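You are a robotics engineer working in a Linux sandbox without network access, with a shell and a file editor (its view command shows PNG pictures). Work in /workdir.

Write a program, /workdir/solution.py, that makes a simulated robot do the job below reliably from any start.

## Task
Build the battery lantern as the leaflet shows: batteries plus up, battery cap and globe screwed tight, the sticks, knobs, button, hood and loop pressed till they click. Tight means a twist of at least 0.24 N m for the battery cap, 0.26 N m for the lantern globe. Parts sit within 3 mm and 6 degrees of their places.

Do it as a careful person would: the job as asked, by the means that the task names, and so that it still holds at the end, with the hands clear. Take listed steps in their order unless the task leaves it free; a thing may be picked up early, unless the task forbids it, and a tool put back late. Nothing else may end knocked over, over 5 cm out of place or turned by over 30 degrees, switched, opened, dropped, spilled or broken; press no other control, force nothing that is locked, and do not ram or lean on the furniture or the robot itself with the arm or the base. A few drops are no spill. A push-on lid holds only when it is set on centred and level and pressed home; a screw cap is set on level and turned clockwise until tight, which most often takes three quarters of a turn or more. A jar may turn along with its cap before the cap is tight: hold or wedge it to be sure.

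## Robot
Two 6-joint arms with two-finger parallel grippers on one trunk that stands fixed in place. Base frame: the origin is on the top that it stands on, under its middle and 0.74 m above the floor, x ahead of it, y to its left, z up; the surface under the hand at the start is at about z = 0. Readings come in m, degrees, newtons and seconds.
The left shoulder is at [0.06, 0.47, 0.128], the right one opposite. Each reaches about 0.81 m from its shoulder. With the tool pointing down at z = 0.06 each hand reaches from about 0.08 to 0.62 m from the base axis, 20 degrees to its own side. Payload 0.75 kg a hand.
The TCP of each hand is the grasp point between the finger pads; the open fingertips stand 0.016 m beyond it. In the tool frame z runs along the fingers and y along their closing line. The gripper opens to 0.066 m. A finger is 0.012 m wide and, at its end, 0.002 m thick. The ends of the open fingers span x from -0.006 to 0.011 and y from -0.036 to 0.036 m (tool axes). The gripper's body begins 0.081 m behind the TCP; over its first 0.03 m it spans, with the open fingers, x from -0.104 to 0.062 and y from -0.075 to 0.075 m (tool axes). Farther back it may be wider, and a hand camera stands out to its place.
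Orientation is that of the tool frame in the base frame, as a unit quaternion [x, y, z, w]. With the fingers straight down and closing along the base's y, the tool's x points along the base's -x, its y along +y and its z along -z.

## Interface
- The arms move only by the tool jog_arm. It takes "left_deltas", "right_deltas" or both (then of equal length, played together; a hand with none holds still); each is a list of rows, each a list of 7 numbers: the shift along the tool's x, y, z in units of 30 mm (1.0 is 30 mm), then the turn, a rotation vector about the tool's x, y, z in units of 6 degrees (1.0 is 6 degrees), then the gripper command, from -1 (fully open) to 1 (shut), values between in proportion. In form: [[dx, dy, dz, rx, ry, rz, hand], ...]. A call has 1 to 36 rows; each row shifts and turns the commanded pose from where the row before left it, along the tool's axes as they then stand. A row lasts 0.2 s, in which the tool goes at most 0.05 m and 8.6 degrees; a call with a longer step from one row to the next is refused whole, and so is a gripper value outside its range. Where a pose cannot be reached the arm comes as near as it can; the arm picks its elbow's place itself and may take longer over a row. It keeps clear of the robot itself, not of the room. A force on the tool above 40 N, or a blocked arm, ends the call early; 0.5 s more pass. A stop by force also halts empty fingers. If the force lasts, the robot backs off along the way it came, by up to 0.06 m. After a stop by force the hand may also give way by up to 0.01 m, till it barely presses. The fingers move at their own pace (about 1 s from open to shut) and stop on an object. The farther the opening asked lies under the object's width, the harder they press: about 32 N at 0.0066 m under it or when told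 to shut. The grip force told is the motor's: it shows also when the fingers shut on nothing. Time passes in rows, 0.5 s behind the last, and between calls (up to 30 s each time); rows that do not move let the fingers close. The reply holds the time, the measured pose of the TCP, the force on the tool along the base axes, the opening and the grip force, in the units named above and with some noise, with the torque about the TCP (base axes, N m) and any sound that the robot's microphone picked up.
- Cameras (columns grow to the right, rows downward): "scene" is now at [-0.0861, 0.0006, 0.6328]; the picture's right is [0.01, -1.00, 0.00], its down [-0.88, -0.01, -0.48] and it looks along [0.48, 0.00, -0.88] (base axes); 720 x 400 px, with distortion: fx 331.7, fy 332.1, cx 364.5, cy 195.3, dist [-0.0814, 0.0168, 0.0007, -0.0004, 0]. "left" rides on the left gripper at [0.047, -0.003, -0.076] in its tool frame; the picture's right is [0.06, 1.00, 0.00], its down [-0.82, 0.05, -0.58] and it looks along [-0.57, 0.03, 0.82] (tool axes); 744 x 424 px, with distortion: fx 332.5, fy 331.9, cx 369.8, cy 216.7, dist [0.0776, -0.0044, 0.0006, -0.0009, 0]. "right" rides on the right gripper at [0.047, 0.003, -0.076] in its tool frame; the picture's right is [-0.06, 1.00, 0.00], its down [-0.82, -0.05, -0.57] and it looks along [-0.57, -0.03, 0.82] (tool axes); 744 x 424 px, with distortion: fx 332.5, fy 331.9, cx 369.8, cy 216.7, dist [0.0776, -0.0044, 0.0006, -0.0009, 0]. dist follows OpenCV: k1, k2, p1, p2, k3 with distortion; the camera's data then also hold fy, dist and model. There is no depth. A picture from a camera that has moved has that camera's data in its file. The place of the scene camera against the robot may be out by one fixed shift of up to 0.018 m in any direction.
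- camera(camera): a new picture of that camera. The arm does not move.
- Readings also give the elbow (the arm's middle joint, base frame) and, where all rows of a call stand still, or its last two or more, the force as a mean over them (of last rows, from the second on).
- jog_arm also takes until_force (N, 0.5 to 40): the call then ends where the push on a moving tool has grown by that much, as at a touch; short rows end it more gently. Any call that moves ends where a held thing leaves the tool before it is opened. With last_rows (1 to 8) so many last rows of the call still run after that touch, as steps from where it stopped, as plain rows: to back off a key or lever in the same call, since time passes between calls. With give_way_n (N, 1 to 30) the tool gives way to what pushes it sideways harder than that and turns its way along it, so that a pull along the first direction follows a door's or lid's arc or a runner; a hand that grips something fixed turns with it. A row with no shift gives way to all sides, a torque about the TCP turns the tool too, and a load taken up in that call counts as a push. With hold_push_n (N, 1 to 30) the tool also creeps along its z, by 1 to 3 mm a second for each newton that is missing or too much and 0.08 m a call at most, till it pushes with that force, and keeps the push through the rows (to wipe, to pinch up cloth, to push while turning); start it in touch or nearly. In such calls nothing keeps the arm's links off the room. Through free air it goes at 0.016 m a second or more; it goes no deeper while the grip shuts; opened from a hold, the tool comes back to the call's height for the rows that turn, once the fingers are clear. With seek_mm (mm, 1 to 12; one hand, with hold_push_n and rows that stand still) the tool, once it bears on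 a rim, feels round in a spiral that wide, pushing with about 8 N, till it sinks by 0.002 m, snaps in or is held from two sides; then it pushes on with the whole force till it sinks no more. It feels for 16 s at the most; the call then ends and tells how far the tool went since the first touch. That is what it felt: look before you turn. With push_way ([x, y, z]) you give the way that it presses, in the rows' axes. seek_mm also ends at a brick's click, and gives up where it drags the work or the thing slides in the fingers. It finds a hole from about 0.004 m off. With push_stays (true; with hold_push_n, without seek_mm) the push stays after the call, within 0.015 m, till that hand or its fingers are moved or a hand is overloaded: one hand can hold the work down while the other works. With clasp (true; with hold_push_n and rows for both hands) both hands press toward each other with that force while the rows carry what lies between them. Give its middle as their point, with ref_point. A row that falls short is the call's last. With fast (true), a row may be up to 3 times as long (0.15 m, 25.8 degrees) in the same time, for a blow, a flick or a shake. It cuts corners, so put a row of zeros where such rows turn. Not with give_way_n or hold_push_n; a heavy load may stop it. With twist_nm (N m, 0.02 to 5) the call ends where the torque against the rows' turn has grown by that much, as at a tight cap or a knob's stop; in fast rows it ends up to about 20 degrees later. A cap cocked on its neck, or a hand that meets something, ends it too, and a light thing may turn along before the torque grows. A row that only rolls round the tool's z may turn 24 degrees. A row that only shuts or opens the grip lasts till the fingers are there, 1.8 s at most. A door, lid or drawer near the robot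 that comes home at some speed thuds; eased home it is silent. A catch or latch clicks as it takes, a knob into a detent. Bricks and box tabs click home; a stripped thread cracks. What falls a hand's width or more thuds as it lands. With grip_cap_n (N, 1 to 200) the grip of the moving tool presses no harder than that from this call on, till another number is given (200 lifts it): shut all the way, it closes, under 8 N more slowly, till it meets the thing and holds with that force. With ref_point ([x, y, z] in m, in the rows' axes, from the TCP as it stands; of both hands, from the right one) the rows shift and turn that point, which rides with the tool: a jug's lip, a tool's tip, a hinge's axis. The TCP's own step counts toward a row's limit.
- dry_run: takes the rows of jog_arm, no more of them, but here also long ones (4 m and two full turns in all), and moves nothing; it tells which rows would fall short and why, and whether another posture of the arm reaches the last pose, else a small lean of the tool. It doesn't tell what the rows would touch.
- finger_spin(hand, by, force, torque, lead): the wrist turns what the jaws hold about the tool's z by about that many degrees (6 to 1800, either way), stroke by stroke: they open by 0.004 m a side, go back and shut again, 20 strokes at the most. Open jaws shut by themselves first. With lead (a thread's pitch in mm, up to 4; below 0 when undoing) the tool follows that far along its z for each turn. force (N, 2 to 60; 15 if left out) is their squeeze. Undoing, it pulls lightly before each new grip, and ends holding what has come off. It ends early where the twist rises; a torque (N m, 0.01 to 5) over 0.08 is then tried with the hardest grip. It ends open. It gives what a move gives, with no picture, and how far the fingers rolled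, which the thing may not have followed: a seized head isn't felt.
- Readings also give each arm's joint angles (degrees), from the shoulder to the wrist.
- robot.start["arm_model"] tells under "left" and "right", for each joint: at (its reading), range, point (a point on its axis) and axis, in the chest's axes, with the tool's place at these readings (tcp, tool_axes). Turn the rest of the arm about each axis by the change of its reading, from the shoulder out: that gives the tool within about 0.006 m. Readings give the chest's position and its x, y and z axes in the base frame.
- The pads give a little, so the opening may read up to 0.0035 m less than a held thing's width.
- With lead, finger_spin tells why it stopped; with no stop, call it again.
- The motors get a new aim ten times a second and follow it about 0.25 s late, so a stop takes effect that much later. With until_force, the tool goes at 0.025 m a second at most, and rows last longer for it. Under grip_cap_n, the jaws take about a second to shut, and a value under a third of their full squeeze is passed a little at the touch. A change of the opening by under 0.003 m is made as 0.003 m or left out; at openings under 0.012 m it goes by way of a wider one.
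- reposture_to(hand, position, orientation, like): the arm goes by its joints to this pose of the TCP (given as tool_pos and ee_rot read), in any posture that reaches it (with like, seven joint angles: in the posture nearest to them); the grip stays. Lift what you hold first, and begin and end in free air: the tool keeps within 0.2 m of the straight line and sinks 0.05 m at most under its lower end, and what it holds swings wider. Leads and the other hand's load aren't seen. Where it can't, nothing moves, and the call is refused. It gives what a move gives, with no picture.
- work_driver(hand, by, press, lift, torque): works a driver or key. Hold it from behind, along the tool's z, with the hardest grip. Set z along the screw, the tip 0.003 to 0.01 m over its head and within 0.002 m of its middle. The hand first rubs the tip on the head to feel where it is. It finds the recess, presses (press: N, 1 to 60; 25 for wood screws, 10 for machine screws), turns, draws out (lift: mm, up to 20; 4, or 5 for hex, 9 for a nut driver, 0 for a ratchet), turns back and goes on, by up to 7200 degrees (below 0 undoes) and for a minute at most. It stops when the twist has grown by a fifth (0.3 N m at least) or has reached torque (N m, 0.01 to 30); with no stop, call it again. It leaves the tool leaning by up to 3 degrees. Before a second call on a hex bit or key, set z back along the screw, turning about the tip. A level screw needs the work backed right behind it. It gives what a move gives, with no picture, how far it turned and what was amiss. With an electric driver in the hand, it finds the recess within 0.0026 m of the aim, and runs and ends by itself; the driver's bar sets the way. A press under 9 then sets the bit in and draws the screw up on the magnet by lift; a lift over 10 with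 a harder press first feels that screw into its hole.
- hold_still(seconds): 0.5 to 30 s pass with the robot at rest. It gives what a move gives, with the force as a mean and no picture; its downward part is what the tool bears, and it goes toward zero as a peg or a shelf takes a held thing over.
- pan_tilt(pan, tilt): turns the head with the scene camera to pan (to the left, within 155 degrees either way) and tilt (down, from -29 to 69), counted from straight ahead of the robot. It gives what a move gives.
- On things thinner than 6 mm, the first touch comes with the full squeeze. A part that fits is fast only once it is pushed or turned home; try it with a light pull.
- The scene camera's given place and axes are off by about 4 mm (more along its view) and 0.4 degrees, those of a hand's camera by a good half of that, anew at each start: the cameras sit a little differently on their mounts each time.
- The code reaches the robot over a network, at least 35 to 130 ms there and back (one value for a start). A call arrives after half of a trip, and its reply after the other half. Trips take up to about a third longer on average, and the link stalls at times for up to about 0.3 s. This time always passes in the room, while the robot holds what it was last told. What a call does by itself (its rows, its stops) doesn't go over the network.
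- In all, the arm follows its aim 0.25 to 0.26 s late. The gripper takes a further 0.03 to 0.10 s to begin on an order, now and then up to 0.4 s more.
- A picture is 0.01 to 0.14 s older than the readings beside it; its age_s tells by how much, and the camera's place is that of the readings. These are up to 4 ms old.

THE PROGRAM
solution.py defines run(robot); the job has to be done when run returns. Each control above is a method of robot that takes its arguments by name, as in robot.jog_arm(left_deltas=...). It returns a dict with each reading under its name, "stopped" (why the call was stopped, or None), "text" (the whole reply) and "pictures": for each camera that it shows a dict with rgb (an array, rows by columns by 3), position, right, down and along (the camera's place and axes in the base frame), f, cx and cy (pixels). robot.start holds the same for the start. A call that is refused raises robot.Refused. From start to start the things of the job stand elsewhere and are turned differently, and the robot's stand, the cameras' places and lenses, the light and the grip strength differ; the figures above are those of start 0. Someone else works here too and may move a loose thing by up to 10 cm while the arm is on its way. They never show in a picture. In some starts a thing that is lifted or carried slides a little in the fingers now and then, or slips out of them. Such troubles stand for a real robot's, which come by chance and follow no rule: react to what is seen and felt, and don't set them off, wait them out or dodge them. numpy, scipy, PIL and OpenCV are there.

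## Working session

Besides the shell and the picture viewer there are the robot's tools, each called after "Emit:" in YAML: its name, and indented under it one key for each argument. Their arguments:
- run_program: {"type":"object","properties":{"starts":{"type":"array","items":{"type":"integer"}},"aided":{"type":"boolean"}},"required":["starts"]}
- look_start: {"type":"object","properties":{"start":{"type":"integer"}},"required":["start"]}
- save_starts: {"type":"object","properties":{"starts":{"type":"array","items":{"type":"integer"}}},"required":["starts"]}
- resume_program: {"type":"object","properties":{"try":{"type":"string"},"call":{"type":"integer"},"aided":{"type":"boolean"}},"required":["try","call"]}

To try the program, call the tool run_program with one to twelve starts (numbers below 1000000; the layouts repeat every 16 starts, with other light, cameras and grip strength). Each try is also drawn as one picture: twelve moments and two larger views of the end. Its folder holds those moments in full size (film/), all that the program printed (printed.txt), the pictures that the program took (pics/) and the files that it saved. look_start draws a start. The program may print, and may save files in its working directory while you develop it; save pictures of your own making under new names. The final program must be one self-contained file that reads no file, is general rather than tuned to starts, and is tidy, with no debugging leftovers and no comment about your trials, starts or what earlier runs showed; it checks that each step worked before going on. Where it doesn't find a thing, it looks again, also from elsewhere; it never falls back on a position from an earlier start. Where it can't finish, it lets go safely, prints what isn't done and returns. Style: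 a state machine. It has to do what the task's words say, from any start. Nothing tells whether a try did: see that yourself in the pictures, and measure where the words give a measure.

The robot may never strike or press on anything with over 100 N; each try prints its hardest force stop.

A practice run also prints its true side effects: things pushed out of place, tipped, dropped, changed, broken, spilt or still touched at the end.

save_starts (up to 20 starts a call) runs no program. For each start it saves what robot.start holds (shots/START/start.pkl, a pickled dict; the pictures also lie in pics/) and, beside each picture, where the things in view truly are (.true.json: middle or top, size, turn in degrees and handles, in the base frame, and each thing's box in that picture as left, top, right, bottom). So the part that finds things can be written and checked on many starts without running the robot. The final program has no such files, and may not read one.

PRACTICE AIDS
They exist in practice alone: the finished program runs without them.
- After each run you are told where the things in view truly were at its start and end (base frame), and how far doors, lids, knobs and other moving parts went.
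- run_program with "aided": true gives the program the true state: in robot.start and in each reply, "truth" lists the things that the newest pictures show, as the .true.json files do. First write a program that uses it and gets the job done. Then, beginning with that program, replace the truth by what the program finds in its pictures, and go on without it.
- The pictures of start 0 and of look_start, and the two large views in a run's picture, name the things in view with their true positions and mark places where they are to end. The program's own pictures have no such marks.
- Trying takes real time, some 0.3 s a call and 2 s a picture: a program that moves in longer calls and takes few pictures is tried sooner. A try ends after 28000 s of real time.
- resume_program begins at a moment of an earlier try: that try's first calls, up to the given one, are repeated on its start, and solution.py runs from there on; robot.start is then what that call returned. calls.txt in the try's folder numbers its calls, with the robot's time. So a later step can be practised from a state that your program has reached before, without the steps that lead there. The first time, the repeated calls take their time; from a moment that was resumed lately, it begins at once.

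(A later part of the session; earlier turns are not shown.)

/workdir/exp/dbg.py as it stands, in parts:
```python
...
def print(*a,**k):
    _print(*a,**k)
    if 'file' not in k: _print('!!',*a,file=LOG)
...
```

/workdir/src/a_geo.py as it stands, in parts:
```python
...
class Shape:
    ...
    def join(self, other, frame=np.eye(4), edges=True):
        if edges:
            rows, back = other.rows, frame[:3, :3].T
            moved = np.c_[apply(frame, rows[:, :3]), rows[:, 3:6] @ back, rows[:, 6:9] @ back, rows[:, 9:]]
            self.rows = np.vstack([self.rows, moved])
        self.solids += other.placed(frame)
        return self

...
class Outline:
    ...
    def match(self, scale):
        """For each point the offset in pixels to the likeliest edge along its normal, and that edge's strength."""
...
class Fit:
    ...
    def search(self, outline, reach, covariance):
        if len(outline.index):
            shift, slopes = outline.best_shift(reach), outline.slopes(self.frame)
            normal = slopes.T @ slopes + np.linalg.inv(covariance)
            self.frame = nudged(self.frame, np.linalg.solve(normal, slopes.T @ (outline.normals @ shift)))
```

```bash
cd /workdir && cat > st.py <<'E'
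import sys,re,glob,collections
rows=collections.defaultdict(list)
for run in sorted(sum([glob.glob(f'runs/{p}*') for p in sys.argv[1:]],[])):
    cur=None
    for l in open(run+'/log.txt'):
        m=re.match(r'\d+ t=\d+ cpu=\d+ (\w+) (.*)',l)
        if m:
            cur=m.groups()
            if cur[0]=='insert': rows[cur[1]].append([run[-2:]])
        elif l.startswith('   set on'):
            v=[float(x) for x in re.search(r'\[(.*?)\]',l).group(1).split()]
            rows[cur[1]][-1].append('(%.1f %.1f|%.1f)'%tuple(v[:3]))
for k,v in rows.items(): print(k,' '.join(x[0]+':'+''.join(x[1:]) for x in v))
E
python st.py 026; grep -h "eased" runs/026*/log.txt | cut -c1-90 | head -30; grep -h -B1 -A1 "heard: snap" runs/026*/log.txt | grep -A1 heard | grep -v "heard\|--" | awk '{print $1,$2}' | sort | uniq -c
```

```text
black knob 18:(0.7 -0.1|1.0) 32: 36:(-0.5 -0.2|1.6) 37:(0.1 -1.0|1.8) 39:(0.2 -1.0|1.4) 42:(0.3 -0.9|0.7)
red button 18:(0.6 -1.0|3.5) 36:(0.6 -0.2|3.3) 37:(0.5 0.8|3.1) 39:(0.3 0.6|0.8) 42:(-0.0 -0.8|9.1)(0.3 0.1|3.3)
white knob 18:(0.3 -0.1|8.1)(-0.0 -0.2|2.0) 36:(-0.2 -0.6|2.5) 37:(-0.3 -0.4|2.0) 39:(0.0 0.9|1.9) 42:(0.1 -0.1|2.7)
battery 18:(-0.8 0.9|3.1) 18:(0.5 -0.3|32.5)(-0.6 0.3|16.9)(-0.1 0.8|2.5) 18:(2.6 -3.7|30.5)(-0.5 -0.0|1.4) 36:(-0.0 0.3|1.5) 36:(0.3 -0.1|2.2) 36:(1.3 -1.5|34.7)(-0.3 0.4|1.4) 37:(0.5 -0.2|32.3)(0.6 -1.1|32.5)(0.1 0.3|2.8) 37:(-0.3 0.3|2.2) 37:(-1.1 0.4|2.7) 39:(0.2 -1.2|3.1) 39:(0.8 -0.4|32.0)(-0.2 1.5|1.3) 39:(0.1 -0.2|32.1)(-0.4 1.0|2.7) 42:(0.2 0.4|0.5) 42:(0.1 -0.9|2.7) 42:(-0.3 -0.4|2.5)
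battery cap 18:(0.8 -1.0|6.7) 36:(0.3 1.0|7.5) 37:(-0.1 -0.5|6.4) 39:(0.4 0.7|7.3) 42:(-0.8 0.7|6.4)
led stick 39:(0.4 -1.3|7.3) 39:(-0.0 -0.5|7.6)(0.4 -1.1|5.8) 39:(-0.1 -0.2|7.7)(0.0 -0.1|7.1) 42:(0.9 -0.9|8.0)(0.7 -1.1|7.7)(0.1 -0.0|4.8) 42:(0.2 -0.8|6.6) 42:(1.0 -1.1|7.4)(-0.7 1.1|10.4)(-3.5 -1.7|5.5)
reflector cap 39:(0.0 0.8|0.4)
globe 39:(-0.7 -0.1|6.0)
hood 39:(-0.1 0.6|1.5)
carry loop 39:(0.3 -0.6|3.8)
   eased [ 0.4  0.  -0.1 -0.1 -0.2 -0.1] [ 1.2 -1.3  8.7]
   eased [ 0.3 -0.4  2.4 -0.2 -0.1  0.1] [ 0.4  2.  11.6]
   eased [-0.1  0.1  0.5  0.2  0.1 -0. ] [-0.6  0.6  5.5]
   eased [-0.6  0.5  0.3 -0.2 -0.   0.1] [ 0.5 -2.1  6.9]
   eased [ 0.2  0.   2.4  0.  -0.   0.2] [-0.6  0.5 12.7]
   eased [-0.2 -0.2  1.   0.2  0.1 -0.2] [-1.   2.9  7.8]
   eased [ 0.2 -0.6  0.5 -0.2 -0.2 -0.1] [-0.7  0.3 10.6]
   eased [ 0.1  1.3  1.8  0.2  0.2 -0. ] [ 0.  -0.1 10.5]
   eased [-0.4  0.   0.8 -0.1 -0.1 -0.2] [-1.   2.5 12. ]
   eased [-0.1 -0.6  0.4  0.  -0.2  0.2] [-0.4 -0.2 12.4]
   eased [ 0.4  0.6  0.8  0.1  0.  -0.3] [-0.5 -2.2 10.1]
   eased [-0.3  0.4  0.7 -0.1  0.1 -0. ] [-0.4 -0.4  8.4]
   eased [-1.1  1.7  0.6  0.3  0.2 -0. ] [ 1.4 -1.4  9.8]
   eased [-1.3  2.4 -0.6  0.6  0.2 -0. ] [ 0.6 -1.1  8.7]
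   eased [-2.3  1.2  0.8 -0.   0.4 -0.2] [ 2.  -2.3 10.8]
   eased [-0.3 -1.  -0.  -0.1  0.3 -0.1] [-0.2 -1.5  9.3]
   eased [ 1.6 -0.1 -0.3 -0.3  0.4  0.2] [-0.8 -0.3 10. ]
   eased [-0.  -0.6 -0.7 -0.  -0.1 -0.1] [-0.1 -1.9  9.8]
   eased [ 0.2  0.1  1.5 -0.1 -0.  -0.1] [-2.2  5.8 10.4]
   eased [-0.2  0.3  1.2 -0.2 -0.1 -0.1] [-1.2  2.4  6.9]
   eased [-1.8  2.8 -0.2  1.1  0.6  0. ] [-1.2  0.5  8.6]
   eased [-1.3  2.8  0.9  0.8  0.3  0. ] [-0.5 -2.1  9.8]
   eased [-23.9  12.9 -47.8   5.    3.4  -1.3] [ 0.5  0.6 15.4]
      9 push 12
      7 push 18
      1 push 24
      3 push 7
      1 v [0.2
```

```bash
cd /workdir; ls; wc -l src/*.py; cat build.py; cat exp/dbg.py; cat exp/x2.py
```

```text
bak
build.py
ck.py
dev_vis.py
ds.py
ed.py
exp
kin.py
lg.sh
lib.py
m_foot.py
m_parts.py
p1.py
p2.py
p3.py
pics
runs
shots
solution.py
src
st.py
start0
t1.py
t10.py
t11.py
t12.py
t13.py
t2.py
t20.py
t21.py
t22.py
t23.py
t24.py
t25.py
t26.py
t27.py
t28.py
t29.py
t3.py
t30.py
t31.py
t32.py
t33.py
t34.py
t35.py
t36.py
t37.py
t38.py
t39.py
t4.py
t40.py
t41.py
t5.py
t6.py
t7.py
t8.py
t9.py
tmp
tools.py
v.py
vis.py
xlib.py
   339 src/a_geo.py
   206 src/b_models.py
    63 src/c_arm.py
   210 src/d_motion.py
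   122 src/e_space.py
    67 src/f_calibrate.py
   185 src/g_detect.py
   193 src/h_scene.py
   140 src/i_plan.py
   501 src/j_job.py
  2026 total
import glob,sys
parts=[open(f).read() for f in sorted(glob.glob('/workdir/src/*.py'))]
for f in sys.argv[1:]: parts.append(open(f).read())
open('/workdir/solution.py','w').write('\n'.join(p.rstrip('\n')+'\n' for p in parts))
import pickle,time,sys,types,os
np.set_printoptions(suppress=True,precision=2,linewidth=200)
LOG=open('log.txt','w',buffering=1)
def show(x): return np.round(np.asarray(x)*[1e3,1e3,1e3,57.296,57.296,57.296],1)
def note(*a): print('  ',*[round(float(x),4 if abs(x)<.1 else 2) if isinstance(x,(float,np.floating)) else x for x in a],file=LOG)
NC=[0]; VIEWS=[]
class Spy:
    def __init__(s,r): s.r=r; s.start=r.start; s.Refused=r.Refused
    def __getattr__(s,n):
        def f(**a):
            r=getattr(s.r,n)(**a); NC[0]+=1
            extra=[l for l in r['text'].split('\n') if l and not l.startswith(('t:','left_','right_','chest','head','stops so','left joints','right joints'))]
            if extra and n!='camera' and (n!='dry_run' or 'short' in r['text']): print('   >>',NC[0],n,' | '.join(extra)[:260],file=LOG)
            return r
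        return f
_look=Arm.look
def look(self):
    v=_look(self); VIEWS.append(dict(call=NC[0],side=self.side,frame=v.frame,tool=v.tool,width=self.width)); print('   [pic',NC[0],']',file=LOG); return v
Arm.look=look
_print=print
def print(*a,**k):
    _print(*a,**k)
    if 'file' not in k: _print('!!',*a,file=LOG)
def dump(job,state):
    t=job.table; P=lambda p:None if p is None else (p.kind.name,p.frame,p.score,p.moves,p.troubles)
    d=dict(state=state.__name__,arms=[{k:v for k,v in a.__dict__.items() if k not in('link','chain')} for a in job.arms],
      table=dict(foot=t.foot,rack=t.rack,leaflets=t.leaflets,clutter=t.clutter),lists={k:[P(p) for p in getattr(t,k)] for k in('loose','fitted','phantoms')},
      job={k:v for k,v in job.__dict__.items() if k not in('link','arms','table','arm','step','part','move','resume')},clicks=job.link.clicks,arm=job.arms.index(job.arm),
      step=job.step and STEPS.index(job.step),part=P(job.part),pi=t.loose.index(job.part) if job.part in t.loose else None,
      move=job.move and (job.arms.index(job.move.arm),job.move.grasp,job.move.stop,job.move.cost),call=NC[0])
    CK[NC[0]]=pickle.dumps(d); pickle.dump((CK,VIEWS),open('ck.pkl','wb'))
CK={}
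def trace(job,state):
    print(f'{NC[0]} t={job.link.state["t"]:.0f} cpu={time.process_time():.0f} {state.__name__} {job.step.kind.name if job.step else ""}',file=LOG); dump(job,state)
    if STOP and STOP(job,state): raise SystemExit
STOP=None
def restore(robot,path,call):
    d=pickle.loads(pickle.load(open(path,'rb'))[0][call]); st=pickle.load(open('/workdir/shots/0/start.pkl','rb')); real=robot.start
    robot.start={**st,**{k:v for k,v in real.items() if k!='pictures'}}; job=Job(robot); K={k.name:k for k in KINDS}; NC[0]=call
    def P(p):
        if p is None: return None
        q=Part(K[p[0]],p[1],p[2]); q.moves,q.troubles=p[3:]; return q
    for a,x in zip(job.arms,d['arms']): a.__dict__.update(x)
    job.table.__dict__.update(d['table']); job.__dict__.update(d['job']); job.link.clicks=d['clicks']
    for k,v in d['lists'].items(): setattr(job.table,k,[P(p) for p in v])
    job.arm=job.arms[d['arm']]; job.step=None if d['step'] is None else STEPS[d['step']]; job.part=P(d['part']) if d['pi'] is None else job.table.loose[d['pi']]
    job.move=d['move'] and Move(job.arms[d['move'][0]],*d['move'][1:]); job.resume=job.survey
    return job,getattr(job,d['state'])
def run(robot):
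    robot=Spy(robot); job,state=restore(robot,*RESUME) if RESUME else (Job(robot),None)
    try: job.run(state)
    except SystemExit: pass
    except Exception:
        import traceback; traceback.print_exc(file=LOG); _print(traceback.format_exc()[-600:])
RESUME=None
RESUME=('/workdir/runs/026_start37/ck.pkl',406)
def hook(self):
    arm, middle = self.arm, self.held[:3, 3]
    def st(t):
        v=arm.look(); h=self.held; self.sharpness=0; self.see_held(v); note(t, show(change_between(arm.tool @ h, self.goal @ h)), arm.read('force')); self.held=h
    ring = self.place_of(self.step.clear) @ self.held
    away = unit((ring[:3, 3] - apply(self.goal, PAD)) * [1, 1, 0]); note('away',away)
    tool = pose(turn(np.cross(UP, away) * 6 * DEG) @ ring[:3, :3], ring[:3, 3]) @ inverse(self.held)
    arm.slide(shifted(tool, UP * 8 * MM + away * 2 * MM))
    arm.settle(shifted(tool, UP * 8 * MM + away * 2 * MM), point=middle); st('a')
    arm.slide(shifted(tool, -UP * 2 * MM + away * 2 * MM), touching=True); st('b')
    for sink in (3 * MM, 4 * MM):
        arm.press(shifted(tool, -UP * sink), -2 * UP - 1.5 * away, middle); st('c')
    arm.open_to(0.012); arm.look(); note(arm.width,arm.read('force'))
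    arm.rise(0.03); arm.look()
    raise SystemExit
Job.hook=hook
```

```bash
cd /workdir; cat src/j_job.py
```

```text
# ---------------------------------------------------------------- the job

GAZES = [(0, 62), (35, 58), (-35, 58), (0, 45)]
TIGHT_TWIST = 0.36
PUSHES = (7, 12, 18, 24, 30, 35)
TIPS = np.array([2.7, 0, 16]) * MM
CROWNS = {HOOD: (0.016, 0.029), LOOP: (0.008, 0.0127)}
PATIENCE = 10


def parking(arm):
    return arm.joints_for(pose(DOWN, [0.3, 0.52 * np.sign(arm.chain.shoulder[1]), 0.24]))


class Job:
    """The state machine: each state does its work, checks it and returns the next state."""

    def __init__(self, robot):
        self.link = Link(robot)
        self.arms = [Arm(self.link, side) for side in ("left", "right")]
        self.table = Table(self.arms)
        self.head_shift, self.gaze, self.scent = np.zeros(3), None, np.array([0.35, 0.1, 0])
        self.arm, self.step, self.seat, self.part, self.move = self.arms[0], None, None, None, None
        self.held = self.goal = self.lookout = None
        self.resume, self.setbacks, self.tries, self.clicks = self.start, 0, 0, 0
        self.sharpness, self.reviewed = 0, False

    def run(self, state=None):
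        state = state or self.start
        while state:
            trace(self, state)
            try:
                state = state()
            except (Setback, self.link.robot.Refused) as setback:
                print(f"Setback in {state.__name__}: {setback}")
                self.setbacks += 1
                state = self.recover if self.setbacks < PATIENCE + 4 else None
        left = [step.kind.name for step in STEPS if len(self.table.has(step.kind)) < len(step.seats)]
        print("Not done: " + ", ".join(left) if left else "The lantern is built.")

    # ---- moves and looks that the states share

    @property
    def holding(self):
        return self.held is not None and self.arm.width > max(0.3 * self.step.kind.width, self.step.kind.width - 6 * MM)

    @property
    def clicked(self):
        return self.link.clicks > self.clicks

    def go(self, arm, joints):
        points = hand_points(max(arm.width, 0.033 * (1 - arm.grip)))
        if self.held is not None and arm is self.arm:
            points = np.vstack([points, apply(self.held, self.step.kind.points)])
        way, shortfall = route(arm, joints, points, self.table.blocks())
        if shortfall > 0.004: note("route short", shortfall)
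        if shortfall > 0.018:
            raise Setback("no clear way")
        arm.follow(way)

    def park(self, but=None):
        for arm in self.arms:
            if arm is not but and abs(arm.joints - parking(arm)).max() > 5 * DEG:
                self.go(arm, parking(arm))

    def head_view(self, gaze=GAZES[0]):
        if gaze != self.gaze:
            self.link.call("pan_tilt", pan=gaze[0], tilt=gaze[1])
            self.gaze = gaze
        view = self.link.view("scene")
        view.frame = shifted(view.frame, self.head_shift)
        return view

    def peer(self, arm, point, distance, near, solids=(), pitches=(-40, -25, -10, 5, 20)):
        """A hand's view of a point, from a roomy posture near the given one from which nothing hides it."""
        self.park(but=arm)
        tools = viewing_tools(arm, point, (distance, distance + 0.03), pitches, 18, 22 * DEG)
        joints = arm.joints_for(tools)
        costs = strain(arm, joints, hand_points(0.066), self.table.blocks()) + 3 * np.nan_to_num(((joints - near) ** 2).sum(1))
        best = [index for index in np.argsort(costs)[:24] if np.isfinite(costs[index])]
        probes = point + circle(0.008, 0, 6)
        best.sort(key=lambda index: costs[index] + 12 * hidden(probes, (tools[index] @ arm.mount)[:3, 3], solids).mean())
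        for index in best[:8]:
            if arm.reaches([raised(arm, joints[index], 0.14), joints[index]]):
                arm.grip = -1.0
                self.go(arm, joints[index])
                return arm.look()
        return None

    def see_held(self, view, widely=False):
        """Measures how the part sits in the fingers, if it shows about as plainly as before; returns how plainly."""
        axes = np.kron(np.eye(2), view.tool[:3, :3])
        kind, guess = self.step.kind, view.tool @ self.held
        fit = Fit(kind.shape, view, guess, axes @ spread([2, 0.3, 1], [0.5, 3, 10]) @ axes.T)
        if widely and fit.quality < max(kind.sharpness, 0.85 * self.sharpness):
            pads = apply(view.tool, PAD)
            tilted = [pose(turn(view.tool[:3, 1] * angle * DEG), pads) @ shifted(guess, -pads) for angle in range(-24, 25, 8)]
            fits = [Fit(kind.shape, view, frame, axes @ spread([5, 0.3, 5], [0.5, 6, 10]) @ axes.T, search=20) for frame in tilted]
            fit = max([fit] + [other for other in fits if other.quality > fit.quality + 0.1], key=lambda fit: fit.quality)
        note("held", fit.quality, fit.count, show(change_between(inverse(view.tool) @ fit.frame, self.held)), self.arm.width)
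        if fit.quality > (0.3 if widely else 0.72 * self.sharpness):
            self.held = inverse(view.tool) @ fit.frame
        return fit.quality

    def see_seat(self, view, part_frame):
        """Where the seat is in this view, by the lantern as far as it is built."""
        screens = view.screens
        view.screens = screens + self.step.kind.shape.placed(part_frame) + self.table.solids()
        fit = Fit(self.table.lantern_shape(self.seat), view, self.seat, spread([1.8, 1.8, 0.3], 0.25), scales=(6, 4, 3, 2, 1.5, 1, 1))
        view.screens = screens
        note("seat", fit.quality, fit.count, show(change_between(fit.frame, self.seat)), np.sqrt(np.diag(fit.covariance))[:3] * 1e3)
        return fit.frame if fit.quality > 0.25 else self.seat

    def see_fitted(self, view, heights):
        """The fit of the part on the lantern at one of some heights, and its seat in the same view."""
        kind, seat = self.step.kind, self.see_seat(view, self.seat)
        view.screens = view.screens + self.table.lantern_shape(seat).placed(seat)
        turns = spins(24)[:8] if kind is CAP else spins(1)
        fits = [Fit(kind.shape, view, shifted(seat, UP * height) @ spin, spread([1.5, 1.5, 2], [1.5, 1.5, 10]), scales=(5, 4, 3, 2, 1, 1))
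                for height in heights for spin in turns]
        fit = max(fits, key=lambda fit: fit.quality)
        note("measured", fit.quality, fit.count, show(change_between(fit.frame, seat)))
        return fit, seat

    def place_of(self, height):
        """The tool's frame that holds the part at a height over its seat."""
        return shifted(self.goal, UP * height)

    def depth(self):
        """How far the held part is over its seat."""
        return (self.arm.tool @ self.held)[2, 3] - (self.goal @ self.held)[2, 3]

    def let_go(self, width, top):
        """Opens the fingers and lifts their tips over a height."""
        self.held = None
        self.arm.open_to(width)
        self.arm.rise(max(top - apply(self.arm.tool, hand_points(width))[:, 2].min(), 0) + 0.012)

    # ---- getting ready

    def start(self):
        for arm in self.arms:
            arm.grip = -1.0
            arm.follow([parking(arm)])
        return self.find_foot

    def find_foot(self):
        for gaze in GAZES:
            view = self.head_view(gaze)
            for found in Chart(view, body_screens(self.arms)).candidates(FOOT)[:1]:
                fit = Fit(FOOT.shape, view, found.frame, spread(10, [0.4, 0.4, 3]), scales=(3, 2, 1.5, 1, 1))
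                if found.score > 0.45 and fit.quality > 0.4:
                    self.head_shift = self.head_shift - UP * fit.frame[2, 3]
                    self.table.foot = pose(turn(UP * heading(fit.frame[:3, 0])), fit.frame[:3, 3] * [1, 1, 0])
                    view = self.head_view()
                    self.table.furnish(view)
                    self.table.survey(view)
                    self.resume = self.calibrate
                    return self.calibrate
        raise Setback("the lantern's foot is not in view")

    def calibrate(self):
        foot, sightings = self.table.foot, {arm: [] for arm in self.arms}
        for arm, seen in sightings.items():
            self.arm, views = arm, []
            postures = calibration_postures(arm, foot, self.table.blocks())
            for joints in postures:
                self.go(arm, joints)
                views.append(arm.look())
                fit = Fit(FOOT.shape, views[-1], foot, spread(10, 3), search=80 if len(seen) < 3 else 25, scales=(8, 6, 5, 4, 3, 2, 1.5, 1, 1))
                if fit.quality > 0.45:
                    seen.append((views[-1].motors, inverse(views[-1].frame) @ fit.frame))
                if len(views) in (1, len(postures)):
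                    fit_mount(arm, views)
                foot = fit_flaws(sightings, foot)
            self.park()
            note("calibrated", len(seen), arm.flaws / DEG, foot[:3, 3])
            if len(seen) < 4:
                raise Setback("the hand's camera does not find the foot")
        shift = (foot - self.table.foot)[:3, 3]
        self.head_shift = self.head_shift + shift
        self.table.shift(shift)
        self.table.foot, self.resume = foot, self.survey
        return self.choose

    def choose(self):
        self.step = next((step for step in STEPS if len(self.table.has(step.kind)) < len(step.seats)), None)
        if self.step is None:
            return self.finish
        self.seat, self.setbacks = next_seat(self.table, self.step), 0
        return self.survey

    # ---- finding and taking a part

    def wanted(self):
        """The loose part of the step's kind that has given the least trouble."""
        return min((part for part in self.table.loose if part.kind is self.step.kind),
                   key=lambda part: part.troubles - part.score, default=None)

    def survey(self):
        self.park()
        self.table.survey(self.head_view())
        return self.inspect if self.wanted() else self.search

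    def search(self):
        """Looks for a part that the head does not see: with the head turned, then with the hands."""
        table = self.table
        for gaze in GAZES[1:3]:
            chart = table.chart(self.head_view(gaze))
            chart.crop()
            table.track(chart, np.inf)
            table.discover(chart, table.phantoms, 0.55)
            if self.wanted():
                return self.inspect
        spots = [np.array([x, y, 0]) for x in (0.06, 0.24, 0.42, 0.58) for y in np.arange(-0.6, 0.61, 0.2)]
        for spot in sorted(spots, key=lambda spot: np.linalg.norm(spot - self.scent)):
            self.arm = min(self.arms, key=lambda arm: np.linalg.norm(arm.chain.shoulder - spot))
            view = self.peer(self.arm, spot, 0.28, self.arm.joints_for(pose(DOWN, [0.3, spot[1], 0.2])), table.screens())
            if view:
                chart = table.chart(view, self.arm, middle=spot, half=(0.3, 0.3))
                chart.crop()
                table.track(chart, np.inf)
                table.discover(chart, [part for part in table.phantoms if part.troubles > 1], 0.5)
                if self.wanted():
                    return self.inspect
        raise Setback(f"no {self.step.kind.name} is to be seen")

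    def inspect(self):
        """Looks at the part from close by, with the arm that is likely to take it."""
        part = self.part = self.wanted()
        guesses = moves(self.table, self.step, part, self.seat, 1)
        self.arm = guesses[0].arm if guesses else min(self.arms, key=lambda arm: np.linalg.norm(arm.chain.shoulder - part.middle))
        near = self.arm.joints_for(part.frame @ guesses[0].grasp) if guesses else self.arm.joints
        solids = self.table.solids(part) + self.table.screens()
        for _ in range(2):
            view = self.peer(self.arm, part.middle, 0.15 + part.kind.height / 3, near, solids)
            if view and self.table.confirm(part, view, self.arm):
                return self.plan
            near = near + [0, 0, 0, 0, 0, -1.6 * np.sign(near[5])]
        note("not there", part.kind.name, part.middle, part.score)
        self.table.reject(part)
        return self.survey

    def plan(self):
        part = self.part
        for move in moves(self.table, self.step, part, self.seat):
            grasp = part.frame @ move.grasp
            if move.arm.reaches(move.arm.joints_for(np.array([shifted(grasp, UP * height) for height in (0.05, 0)]))):
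                self.move, self.arm = move, move.arm
                note("plan", move.arm.side, "pitch", np.arctan2(move.grasp[2, 0], -move.grasp[2, 2]) / DEG, "cost", move.cost, "at", part.middle, part.lying, None if move.stop is None else move.stop[:3, 3])
                self.park(but=self.arm)
                return self.take
        part.troubles += 1
        raise Setback(f"no way to take the {part.kind.name}")

    def take(self):
        arm, part, kind = self.arm, self.part, self.step.kind
        opening, tool = openings(kind)[0], part.frame @ self.move.grasp
        over = apply(part.frame, kind.points)[:, 2].max() - apply(tool, hand_points(opening))[:, 2].min() + 0.01
        arm.grip = 1 - opening / 0.033
        self.go(arm, arm.joints_for(shifted(tool, UP * over)))
        arm.settle(shifted(tool, UP * over), 1.5 * MM, 3 * MM, tries=2)
        view = arm.look()
        view.screens += self.table.solids(part)
        fit = max((Fit(kind.shape, view, part.frame, resting_spread(part, 3), search=reach) for reach in (0, 25)), key=lambda fit: fit.quality)
        note("hover", fit.quality, fit.count, show(change_between(fit.frame, part.frame)), fit.frame[:3, 3] * 1e3)
        part.troubles += 1
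        if fit.quality < 0.7 * kind.sharpness and fit.count > 15:
            raise Setback(f"the {kind.name} is no longer there")
        tool, part.frame = follower(part.frame, fit.frame) @ tool, fit.frame
        arm.settle(shifted(tool, UP * over), 2 * MM, 4 * MM, tries=2)
        if not arm.lower(shifted(tool, UP * 2 * MM), stride=10 * MM) and arm.tool[2, 3] > tool[2, 3] + 4 * MM:
            raise Setback("something is in the fingers' way")
        arm.settle(tool, 1 * MM, 1.2 * MM, tries=3)
        note("at grasp", show(change_between(arm.tool, tool)), arm.droop / DEG)
        arm.open_to(0)
        note("width", arm.width)
        if abs(arm.width + 1.2 * MM - kind.width) > min(3 * MM, 0.6 * kind.width):
            self.let_go(opening, tool[2, 3] + over - 0.02)
            raise Setback(f"the fingers missed the {kind.name}")
        self.held = inverse(arm.tool) @ part.frame
        self.held[1, 3] -= apply(self.held, UP * kind.level)[1] + kind.aside
        self.table.loose.remove(part)
        arm.rise(0.035)
        self.lookout, self.sharpness, self.tries = arm.joints, 0, 0
        return self.review

    def review(self):
        """Sees how the part sits in the fingers, against the plain table."""
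        self.reviewed = self.sharpness > 0
        if self.reviewed:
            self.go(self.arm, self.lookout)
        self.sharpness = self.see_held(self.arm.look(), widely=True)
        if not self.holding:
            raise Setback(f"the {self.step.kind.name} is not in the fingers")
        return self.aim if self.move.stop is None else self.put_down

    def laying_tool(self):
        """A tool frame that leaves the held part on the bare table: in a true rest if that can be, else leaning or just over it."""
        arm, kind, blocks = self.arm, self.step.kind, self.table.blocks()
        nearby = list(table_rests(kind, free_spots(self.table, self.part, [arm.tool[:3, 3]])))
        for lean, gap in ((0, 0), (0, 4), (8, 0), (-8, 0), (20, 4), (-20, 4), (45, 10), (-45, 10), (90, 20), (-90, 20)):
            for rests in ([] if self.move.stop is None else [self.move.stop[None]]) + nearby:
                tools = pose(None, UP * gap * MM) @ laying_tools(kind, self.held, rests, lean * DEG)
                costs = efforts(arm, tools, openings(kind)[0], blocks, 0.03, 0.45)
                for index in np.argsort(costs)[:4]:
                    if np.isfinite(costs[index]) and arm.reaches(arm.joints_for(np.array([shifted(tools[index], UP * 0.03), tools[index]]))):
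                        note("laying", lean, gap, costs[index])
                        return tools[index]
        raise Setback(f"no place to put the {kind.name} down")

    def put_down(self):
        """Leaves the held part on the table, for a new grip."""
        arm, part, tool = self.arm, self.part, self.laying_tool()
        self.go(arm, arm.joints_for(shifted(tool, UP * 0.022)))
        if arm.lower(shifted(tool, UP * 5 * MM), stride=9 * MM):
            arm.lower(shifted(tool, -UP * 1.5 * MM))
        part.frame, part.moves, part.troubles, part.score = tool @ self.held, part.moves + 1, 0, 1
        part.frame = settled(part)
        note("put down", show(change_between(arm.tool, tool)), part.middle)
        self.table.loose.append(part)
        self.let_go(openings(part.kind)[0], apply(part.frame, part.kind.points)[:, 2].max())
        return self.survey if self.setbacks < PATIENCE else self.finish

    # ---- fitting it

    def aim(self):
        """Brings the part over its seat and measures both in one picture."""
        arm, step, blocks = self.arm, self.step, self.table.blocks()
        tools = self.seat @ step.turns @ inverse(self.held)
        costs = efforts(arm, pose(None, UP * step.proud) @ tools, openings(step.kind)[1], blocks, step.clear - step.proud + 0.012, 0.3)
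        if not np.isfinite(costs.min()):
            raise Setback(f"the {step.kind.name} cannot be set on in this grip")
        self.goal, planned = tools[costs.argmin()], self.held
        posts = np.array([shifted(self.place_of(step.clear + 0.012), self.goal[:3, 1] * side * step.peek) for side in (-1, 1)])
        post = posts[efforts(arm, posts, arm.width, blocks, 0, 1).argmin()]
        self.go(arm, arm.joints_for(post))
        arm.settle(post, 2 * MM, 2 * MM, tries=2)
        view = arm.look()
        if self.see_held(view) < 0.72 * self.sharpness and not self.reviewed:
            return self.review
        seat = self.see_seat(view, view.tool @ self.held)
        if step.kind is LOOP:
            self.goal = seat @ inverse(self.seat) @ self.goal @ planned @ inverse(self.held)
        else:
            self.goal = follower(self.goal @ self.held, seat) @ self.goal
        if step.peek:
            arm.slide(self.place_of(step.clear + 0.012))
        self.clicks = self.link.clicks
        return self.hook if step.fastening == "hook" else self.insert

    def insert(self):
        """Lowers the part into its seat; where it meets a rim, it is lifted and tried again, and at last it feels its way."""
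        arm, step, bottom = self.arm, self.step, self.held[:3, 3]
        for feeling in (False, False, True):
            arm.slide(self.place_of(step.clear + 4.5 * MM))
            arm.settle(self.place_of(step.clear + 4.5 * MM), 0.7 * MM, 2 * MM, bottom, tries=3)
            note("over seat", show(change_between(arm.tool @ self.held, self.goal @ self.held)), arm.droop / DEG)
            stages = ((step.clear - 3 * MM, 2.5 * MM), (step.home + 4 * MM, 8 * MM), (step.proud - 1.5 * MM, 2.5 * MM))
            if not all(arm.lower(self.place_of(height), bottom, stride) for height, stride in stages) and feeling and self.depth() > step.home:
                arm.seek(7)
                arm.lower(self.place_of(step.proud - 1.5 * MM), bottom)
            note("set on", feeling, show(change_between(arm.tool @ self.held, self.goal @ self.held)), arm.read("force"))
            if self.depth() < step.home or self.clicked:
                return self.push if step.fastening == "click" else self.release
        arm.slide(self.place_of(step.clear + 0.01))
        self.tries += 1
        if self.tries > 2:
            raise Setback(f"the {step.kind.name} does not go in")
        return self.review

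    def hook(self):
        """Hooks the ring's far side over the neck and lets it fall onto the shoulder."""
        arm, middle = self.arm, self.held[:3, 3]
        ring = self.place_of(self.step.clear) @ self.held
        away = unit((ring[:3, 3] - apply(self.goal, PAD)) * [1, 1, 0])
        tool = pose(turn(np.cross(UP, away) * 6 * DEG) @ ring[:3, :3], ring[:3, 3]) @ inverse(self.held)
        arm.slide(shifted(tool, UP * 8 * MM + away * 2 * MM))
        arm.settle(shifted(tool, UP * 8 * MM + away * 2 * MM), point=middle)
        arm.slide(shifted(tool, -UP * 2 * MM + away * 2 * MM), touching=True)
        for sink in (3 * MM, 4 * MM):
            arm.press(shifted(tool, -UP * sink), -2 * UP - 1.5 * away, middle)
        note("hooked", show(change_between(arm.tool @ self.held, self.goal @ self.held)))
        self.let_go(0.012, ring[2, 3] + 0.02)
        return self.verify

    def push(self):
        """Presses harder and harder until the part clicks, and then eases off without pulling."""
        for force in PUSHES:
            if self.clicked or not self.arm.press(self.place_of(self.depth()), -force * UP, self.held[:3, 3]):
                break
            note("push", force, show(change_between(self.arm.tool @ self.held, self.goal @ self.held)), self.arm.read("force"))
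        self.arm.press(self.arm.tool, -4 * UP, self.held[:3, 3])
        note("eased", show(change_between(self.arm.tool @ self.held, self.goal @ self.held)), self.arm.read("force"))
        return self.release

    def release(self):
        step = self.step
        opening = openings(step.kind)[step.kind not in (LOOP, CAP, GLOBE)] + 0.012 * (step.kind is LOOP)
        self.let_go(opening, self.seat[2, 3] + step.proud + step.kind.height)
        self.tries = 0
        if step.fastening == "click" and not self.clicked:
            return self.poke
        return self.screw if step.fastening == "screw" else self.verify

    def poke(self):
        """Presses the part home with the fingertips."""
        arm, step = self.arm, self.step
        arm.open_to(0.066)
        seat = self.see_seat(arm.look(), self.seat)
        opening, crown = CROWNS.get(step.kind, (0, step.kind.height))
        leans = [turn([0, pitch * DEG, 0]) @ DOWN for pitch in (-20, -10, 0, 10, 20)]
        turns = spins(4)[1::2] if step.kind is LOOP else spins(24)
        tools = shifted(seat, UP * (crown + step.proud)) @ turns[:, None] @ np.array([pose(lean, -lean @ TIPS) for lean in leans])
        costs = efforts(arm, tools, max(opening, 0.012), self.table.blocks(), 0.012)
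        if np.isfinite(costs.min()):
            tool = tools[np.unravel_index(costs.argmin(), costs.shape)]
            above = shifted(tool, UP * (step.kind.height - crown + 0.012))
            arm.open_to(opening)
            self.go(arm, arm.joints_for(above))
            arm.settle(above, point=TIPS)
            if arm.lower(shifted(tool, UP * 4 * MM), TIPS, 5 * MM):
                arm.lower(shifted(tool, -UP * 2 * MM), TIPS)
            for force in PUSHES if arm.tool[2, 3] < tool[2, 3] + 6 * MM else ():
                if self.clicked or not arm.press(shifted(tool, UP * (arm.tool - tool)[2, 3]), -force * UP, TIPS):
                    break
                note("poke", force, show(change_between(arm.tool, tool)), arm.read("force"))
            arm.press(arm.tool, 0 * UP)
            arm.slide(above)
        return self.verify

    def screw(self):
        """Turns the part until the twist rises, in short goes, with the hand set back on its axis for each."""
        arm, step, rolled = self.arm, self.step, 0
        arm.open_to(0.066)
        fit, seat = self.see_fitted(arm.look(), (step.proud,))
        tools = seat @ spins(24) @ pose(DOWN, UP * (step.kind.height - 0.014 + step.proud))
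        costs = efforts(arm, tools, 0.066, self.table.blocks(), 0.012)
        if not np.isfinite(costs.min()):
            raise Setback("the hand cannot stand over the thread")
        tool = tools[costs.argmin()]
        above = shifted(tool, UP * 0.038)
        self.go(arm, arm.line(above)[-1])
        arm.settle(above, 1.2 * MM, 4 * MM, tries=3)
        stops = 0
        while stops < 2 and rolled < 1500:
            level = shifted(tool, -UP * min(rolled / 360 * 3 * MM, step.proud))
            arm.slide(level)
            arm.settle(level, tries=4)
            reply = self.link.call("finger_spin", hand=arm.side, by=200, lead=3, torque=TIGHT_TWIST)
            note("spin", reply["fingers rolled"], reply["strokes"], show(change_between(arm.tool, level)), arm.width)
            arm.forget()
            arm.open_to(0.066)
            rolled += reply["fingers rolled"]
            stops = stops + 1 if "twist" in reply["text"] else 0
        self.let_go(0.066, seat[2, 3] + step.kind.height)
        return self.verify

    def verify(self):
        """Sees that the part is in its seat, if need be also from the side."""
        arm, step, kind = self.arm, self.step, self.step.kind
        arm.open_to(0.066)
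        view = arm.look()
        for _ in range(2):
            fit, seat = self.see_fitted(view, (0, step.proud) if step.proud > 3 * MM else (0,))
            miss = change_between(fit.frame, seat)
            seen = fit.quality > 0.8 * kind.sharpness
            if self.clicked or seen and np.linalg.norm(miss[:2]) < 3 * MM and miss[2] < 4 * MM and np.linalg.norm(miss[3:5]) < 6 * DEG:
                local = inverse(self.table.foot) @ self.seat
                spin = heading((inverse(seat) @ fit.frame)[:3, 0]) if kind is CAP else 0
                self.table.fitted.append(Part(kind, local @ pose(turn(UP * spin))))
                return self.choose
            view = self.peer(arm, apply(self.seat, kind.middle), 0.15 + kind.height / 3, arm.joints, pitches=(-10, -25)) or view
        if seen:
            self.table.loose.append(Part(kind, fit.frame))
        raise Setback(f"the {kind.name} is not in its seat")

    # ---- endings

    def recover(self):
        """Gets the hand free and, if it still holds a part, leaves that on the table."""
        arm = self.arm
        if self.holding:
            arm.rise(0.03)
            self.move.stop = None
            return self.put_down
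        if self.held is not None:
            self.held, self.scent = None, arm.tool[:3, 3] * [1, 1, 0]
        arm.open_to(min(arm.width + 0.008, 0.066))
        arm.untangle(parking(arm))
        arm.rise(0.05)
        return self.resume if self.setbacks < PATIENCE else self.finish

    def finish(self):
        self.park()
        return None


def run(robot):
    Job(robot).run()
```

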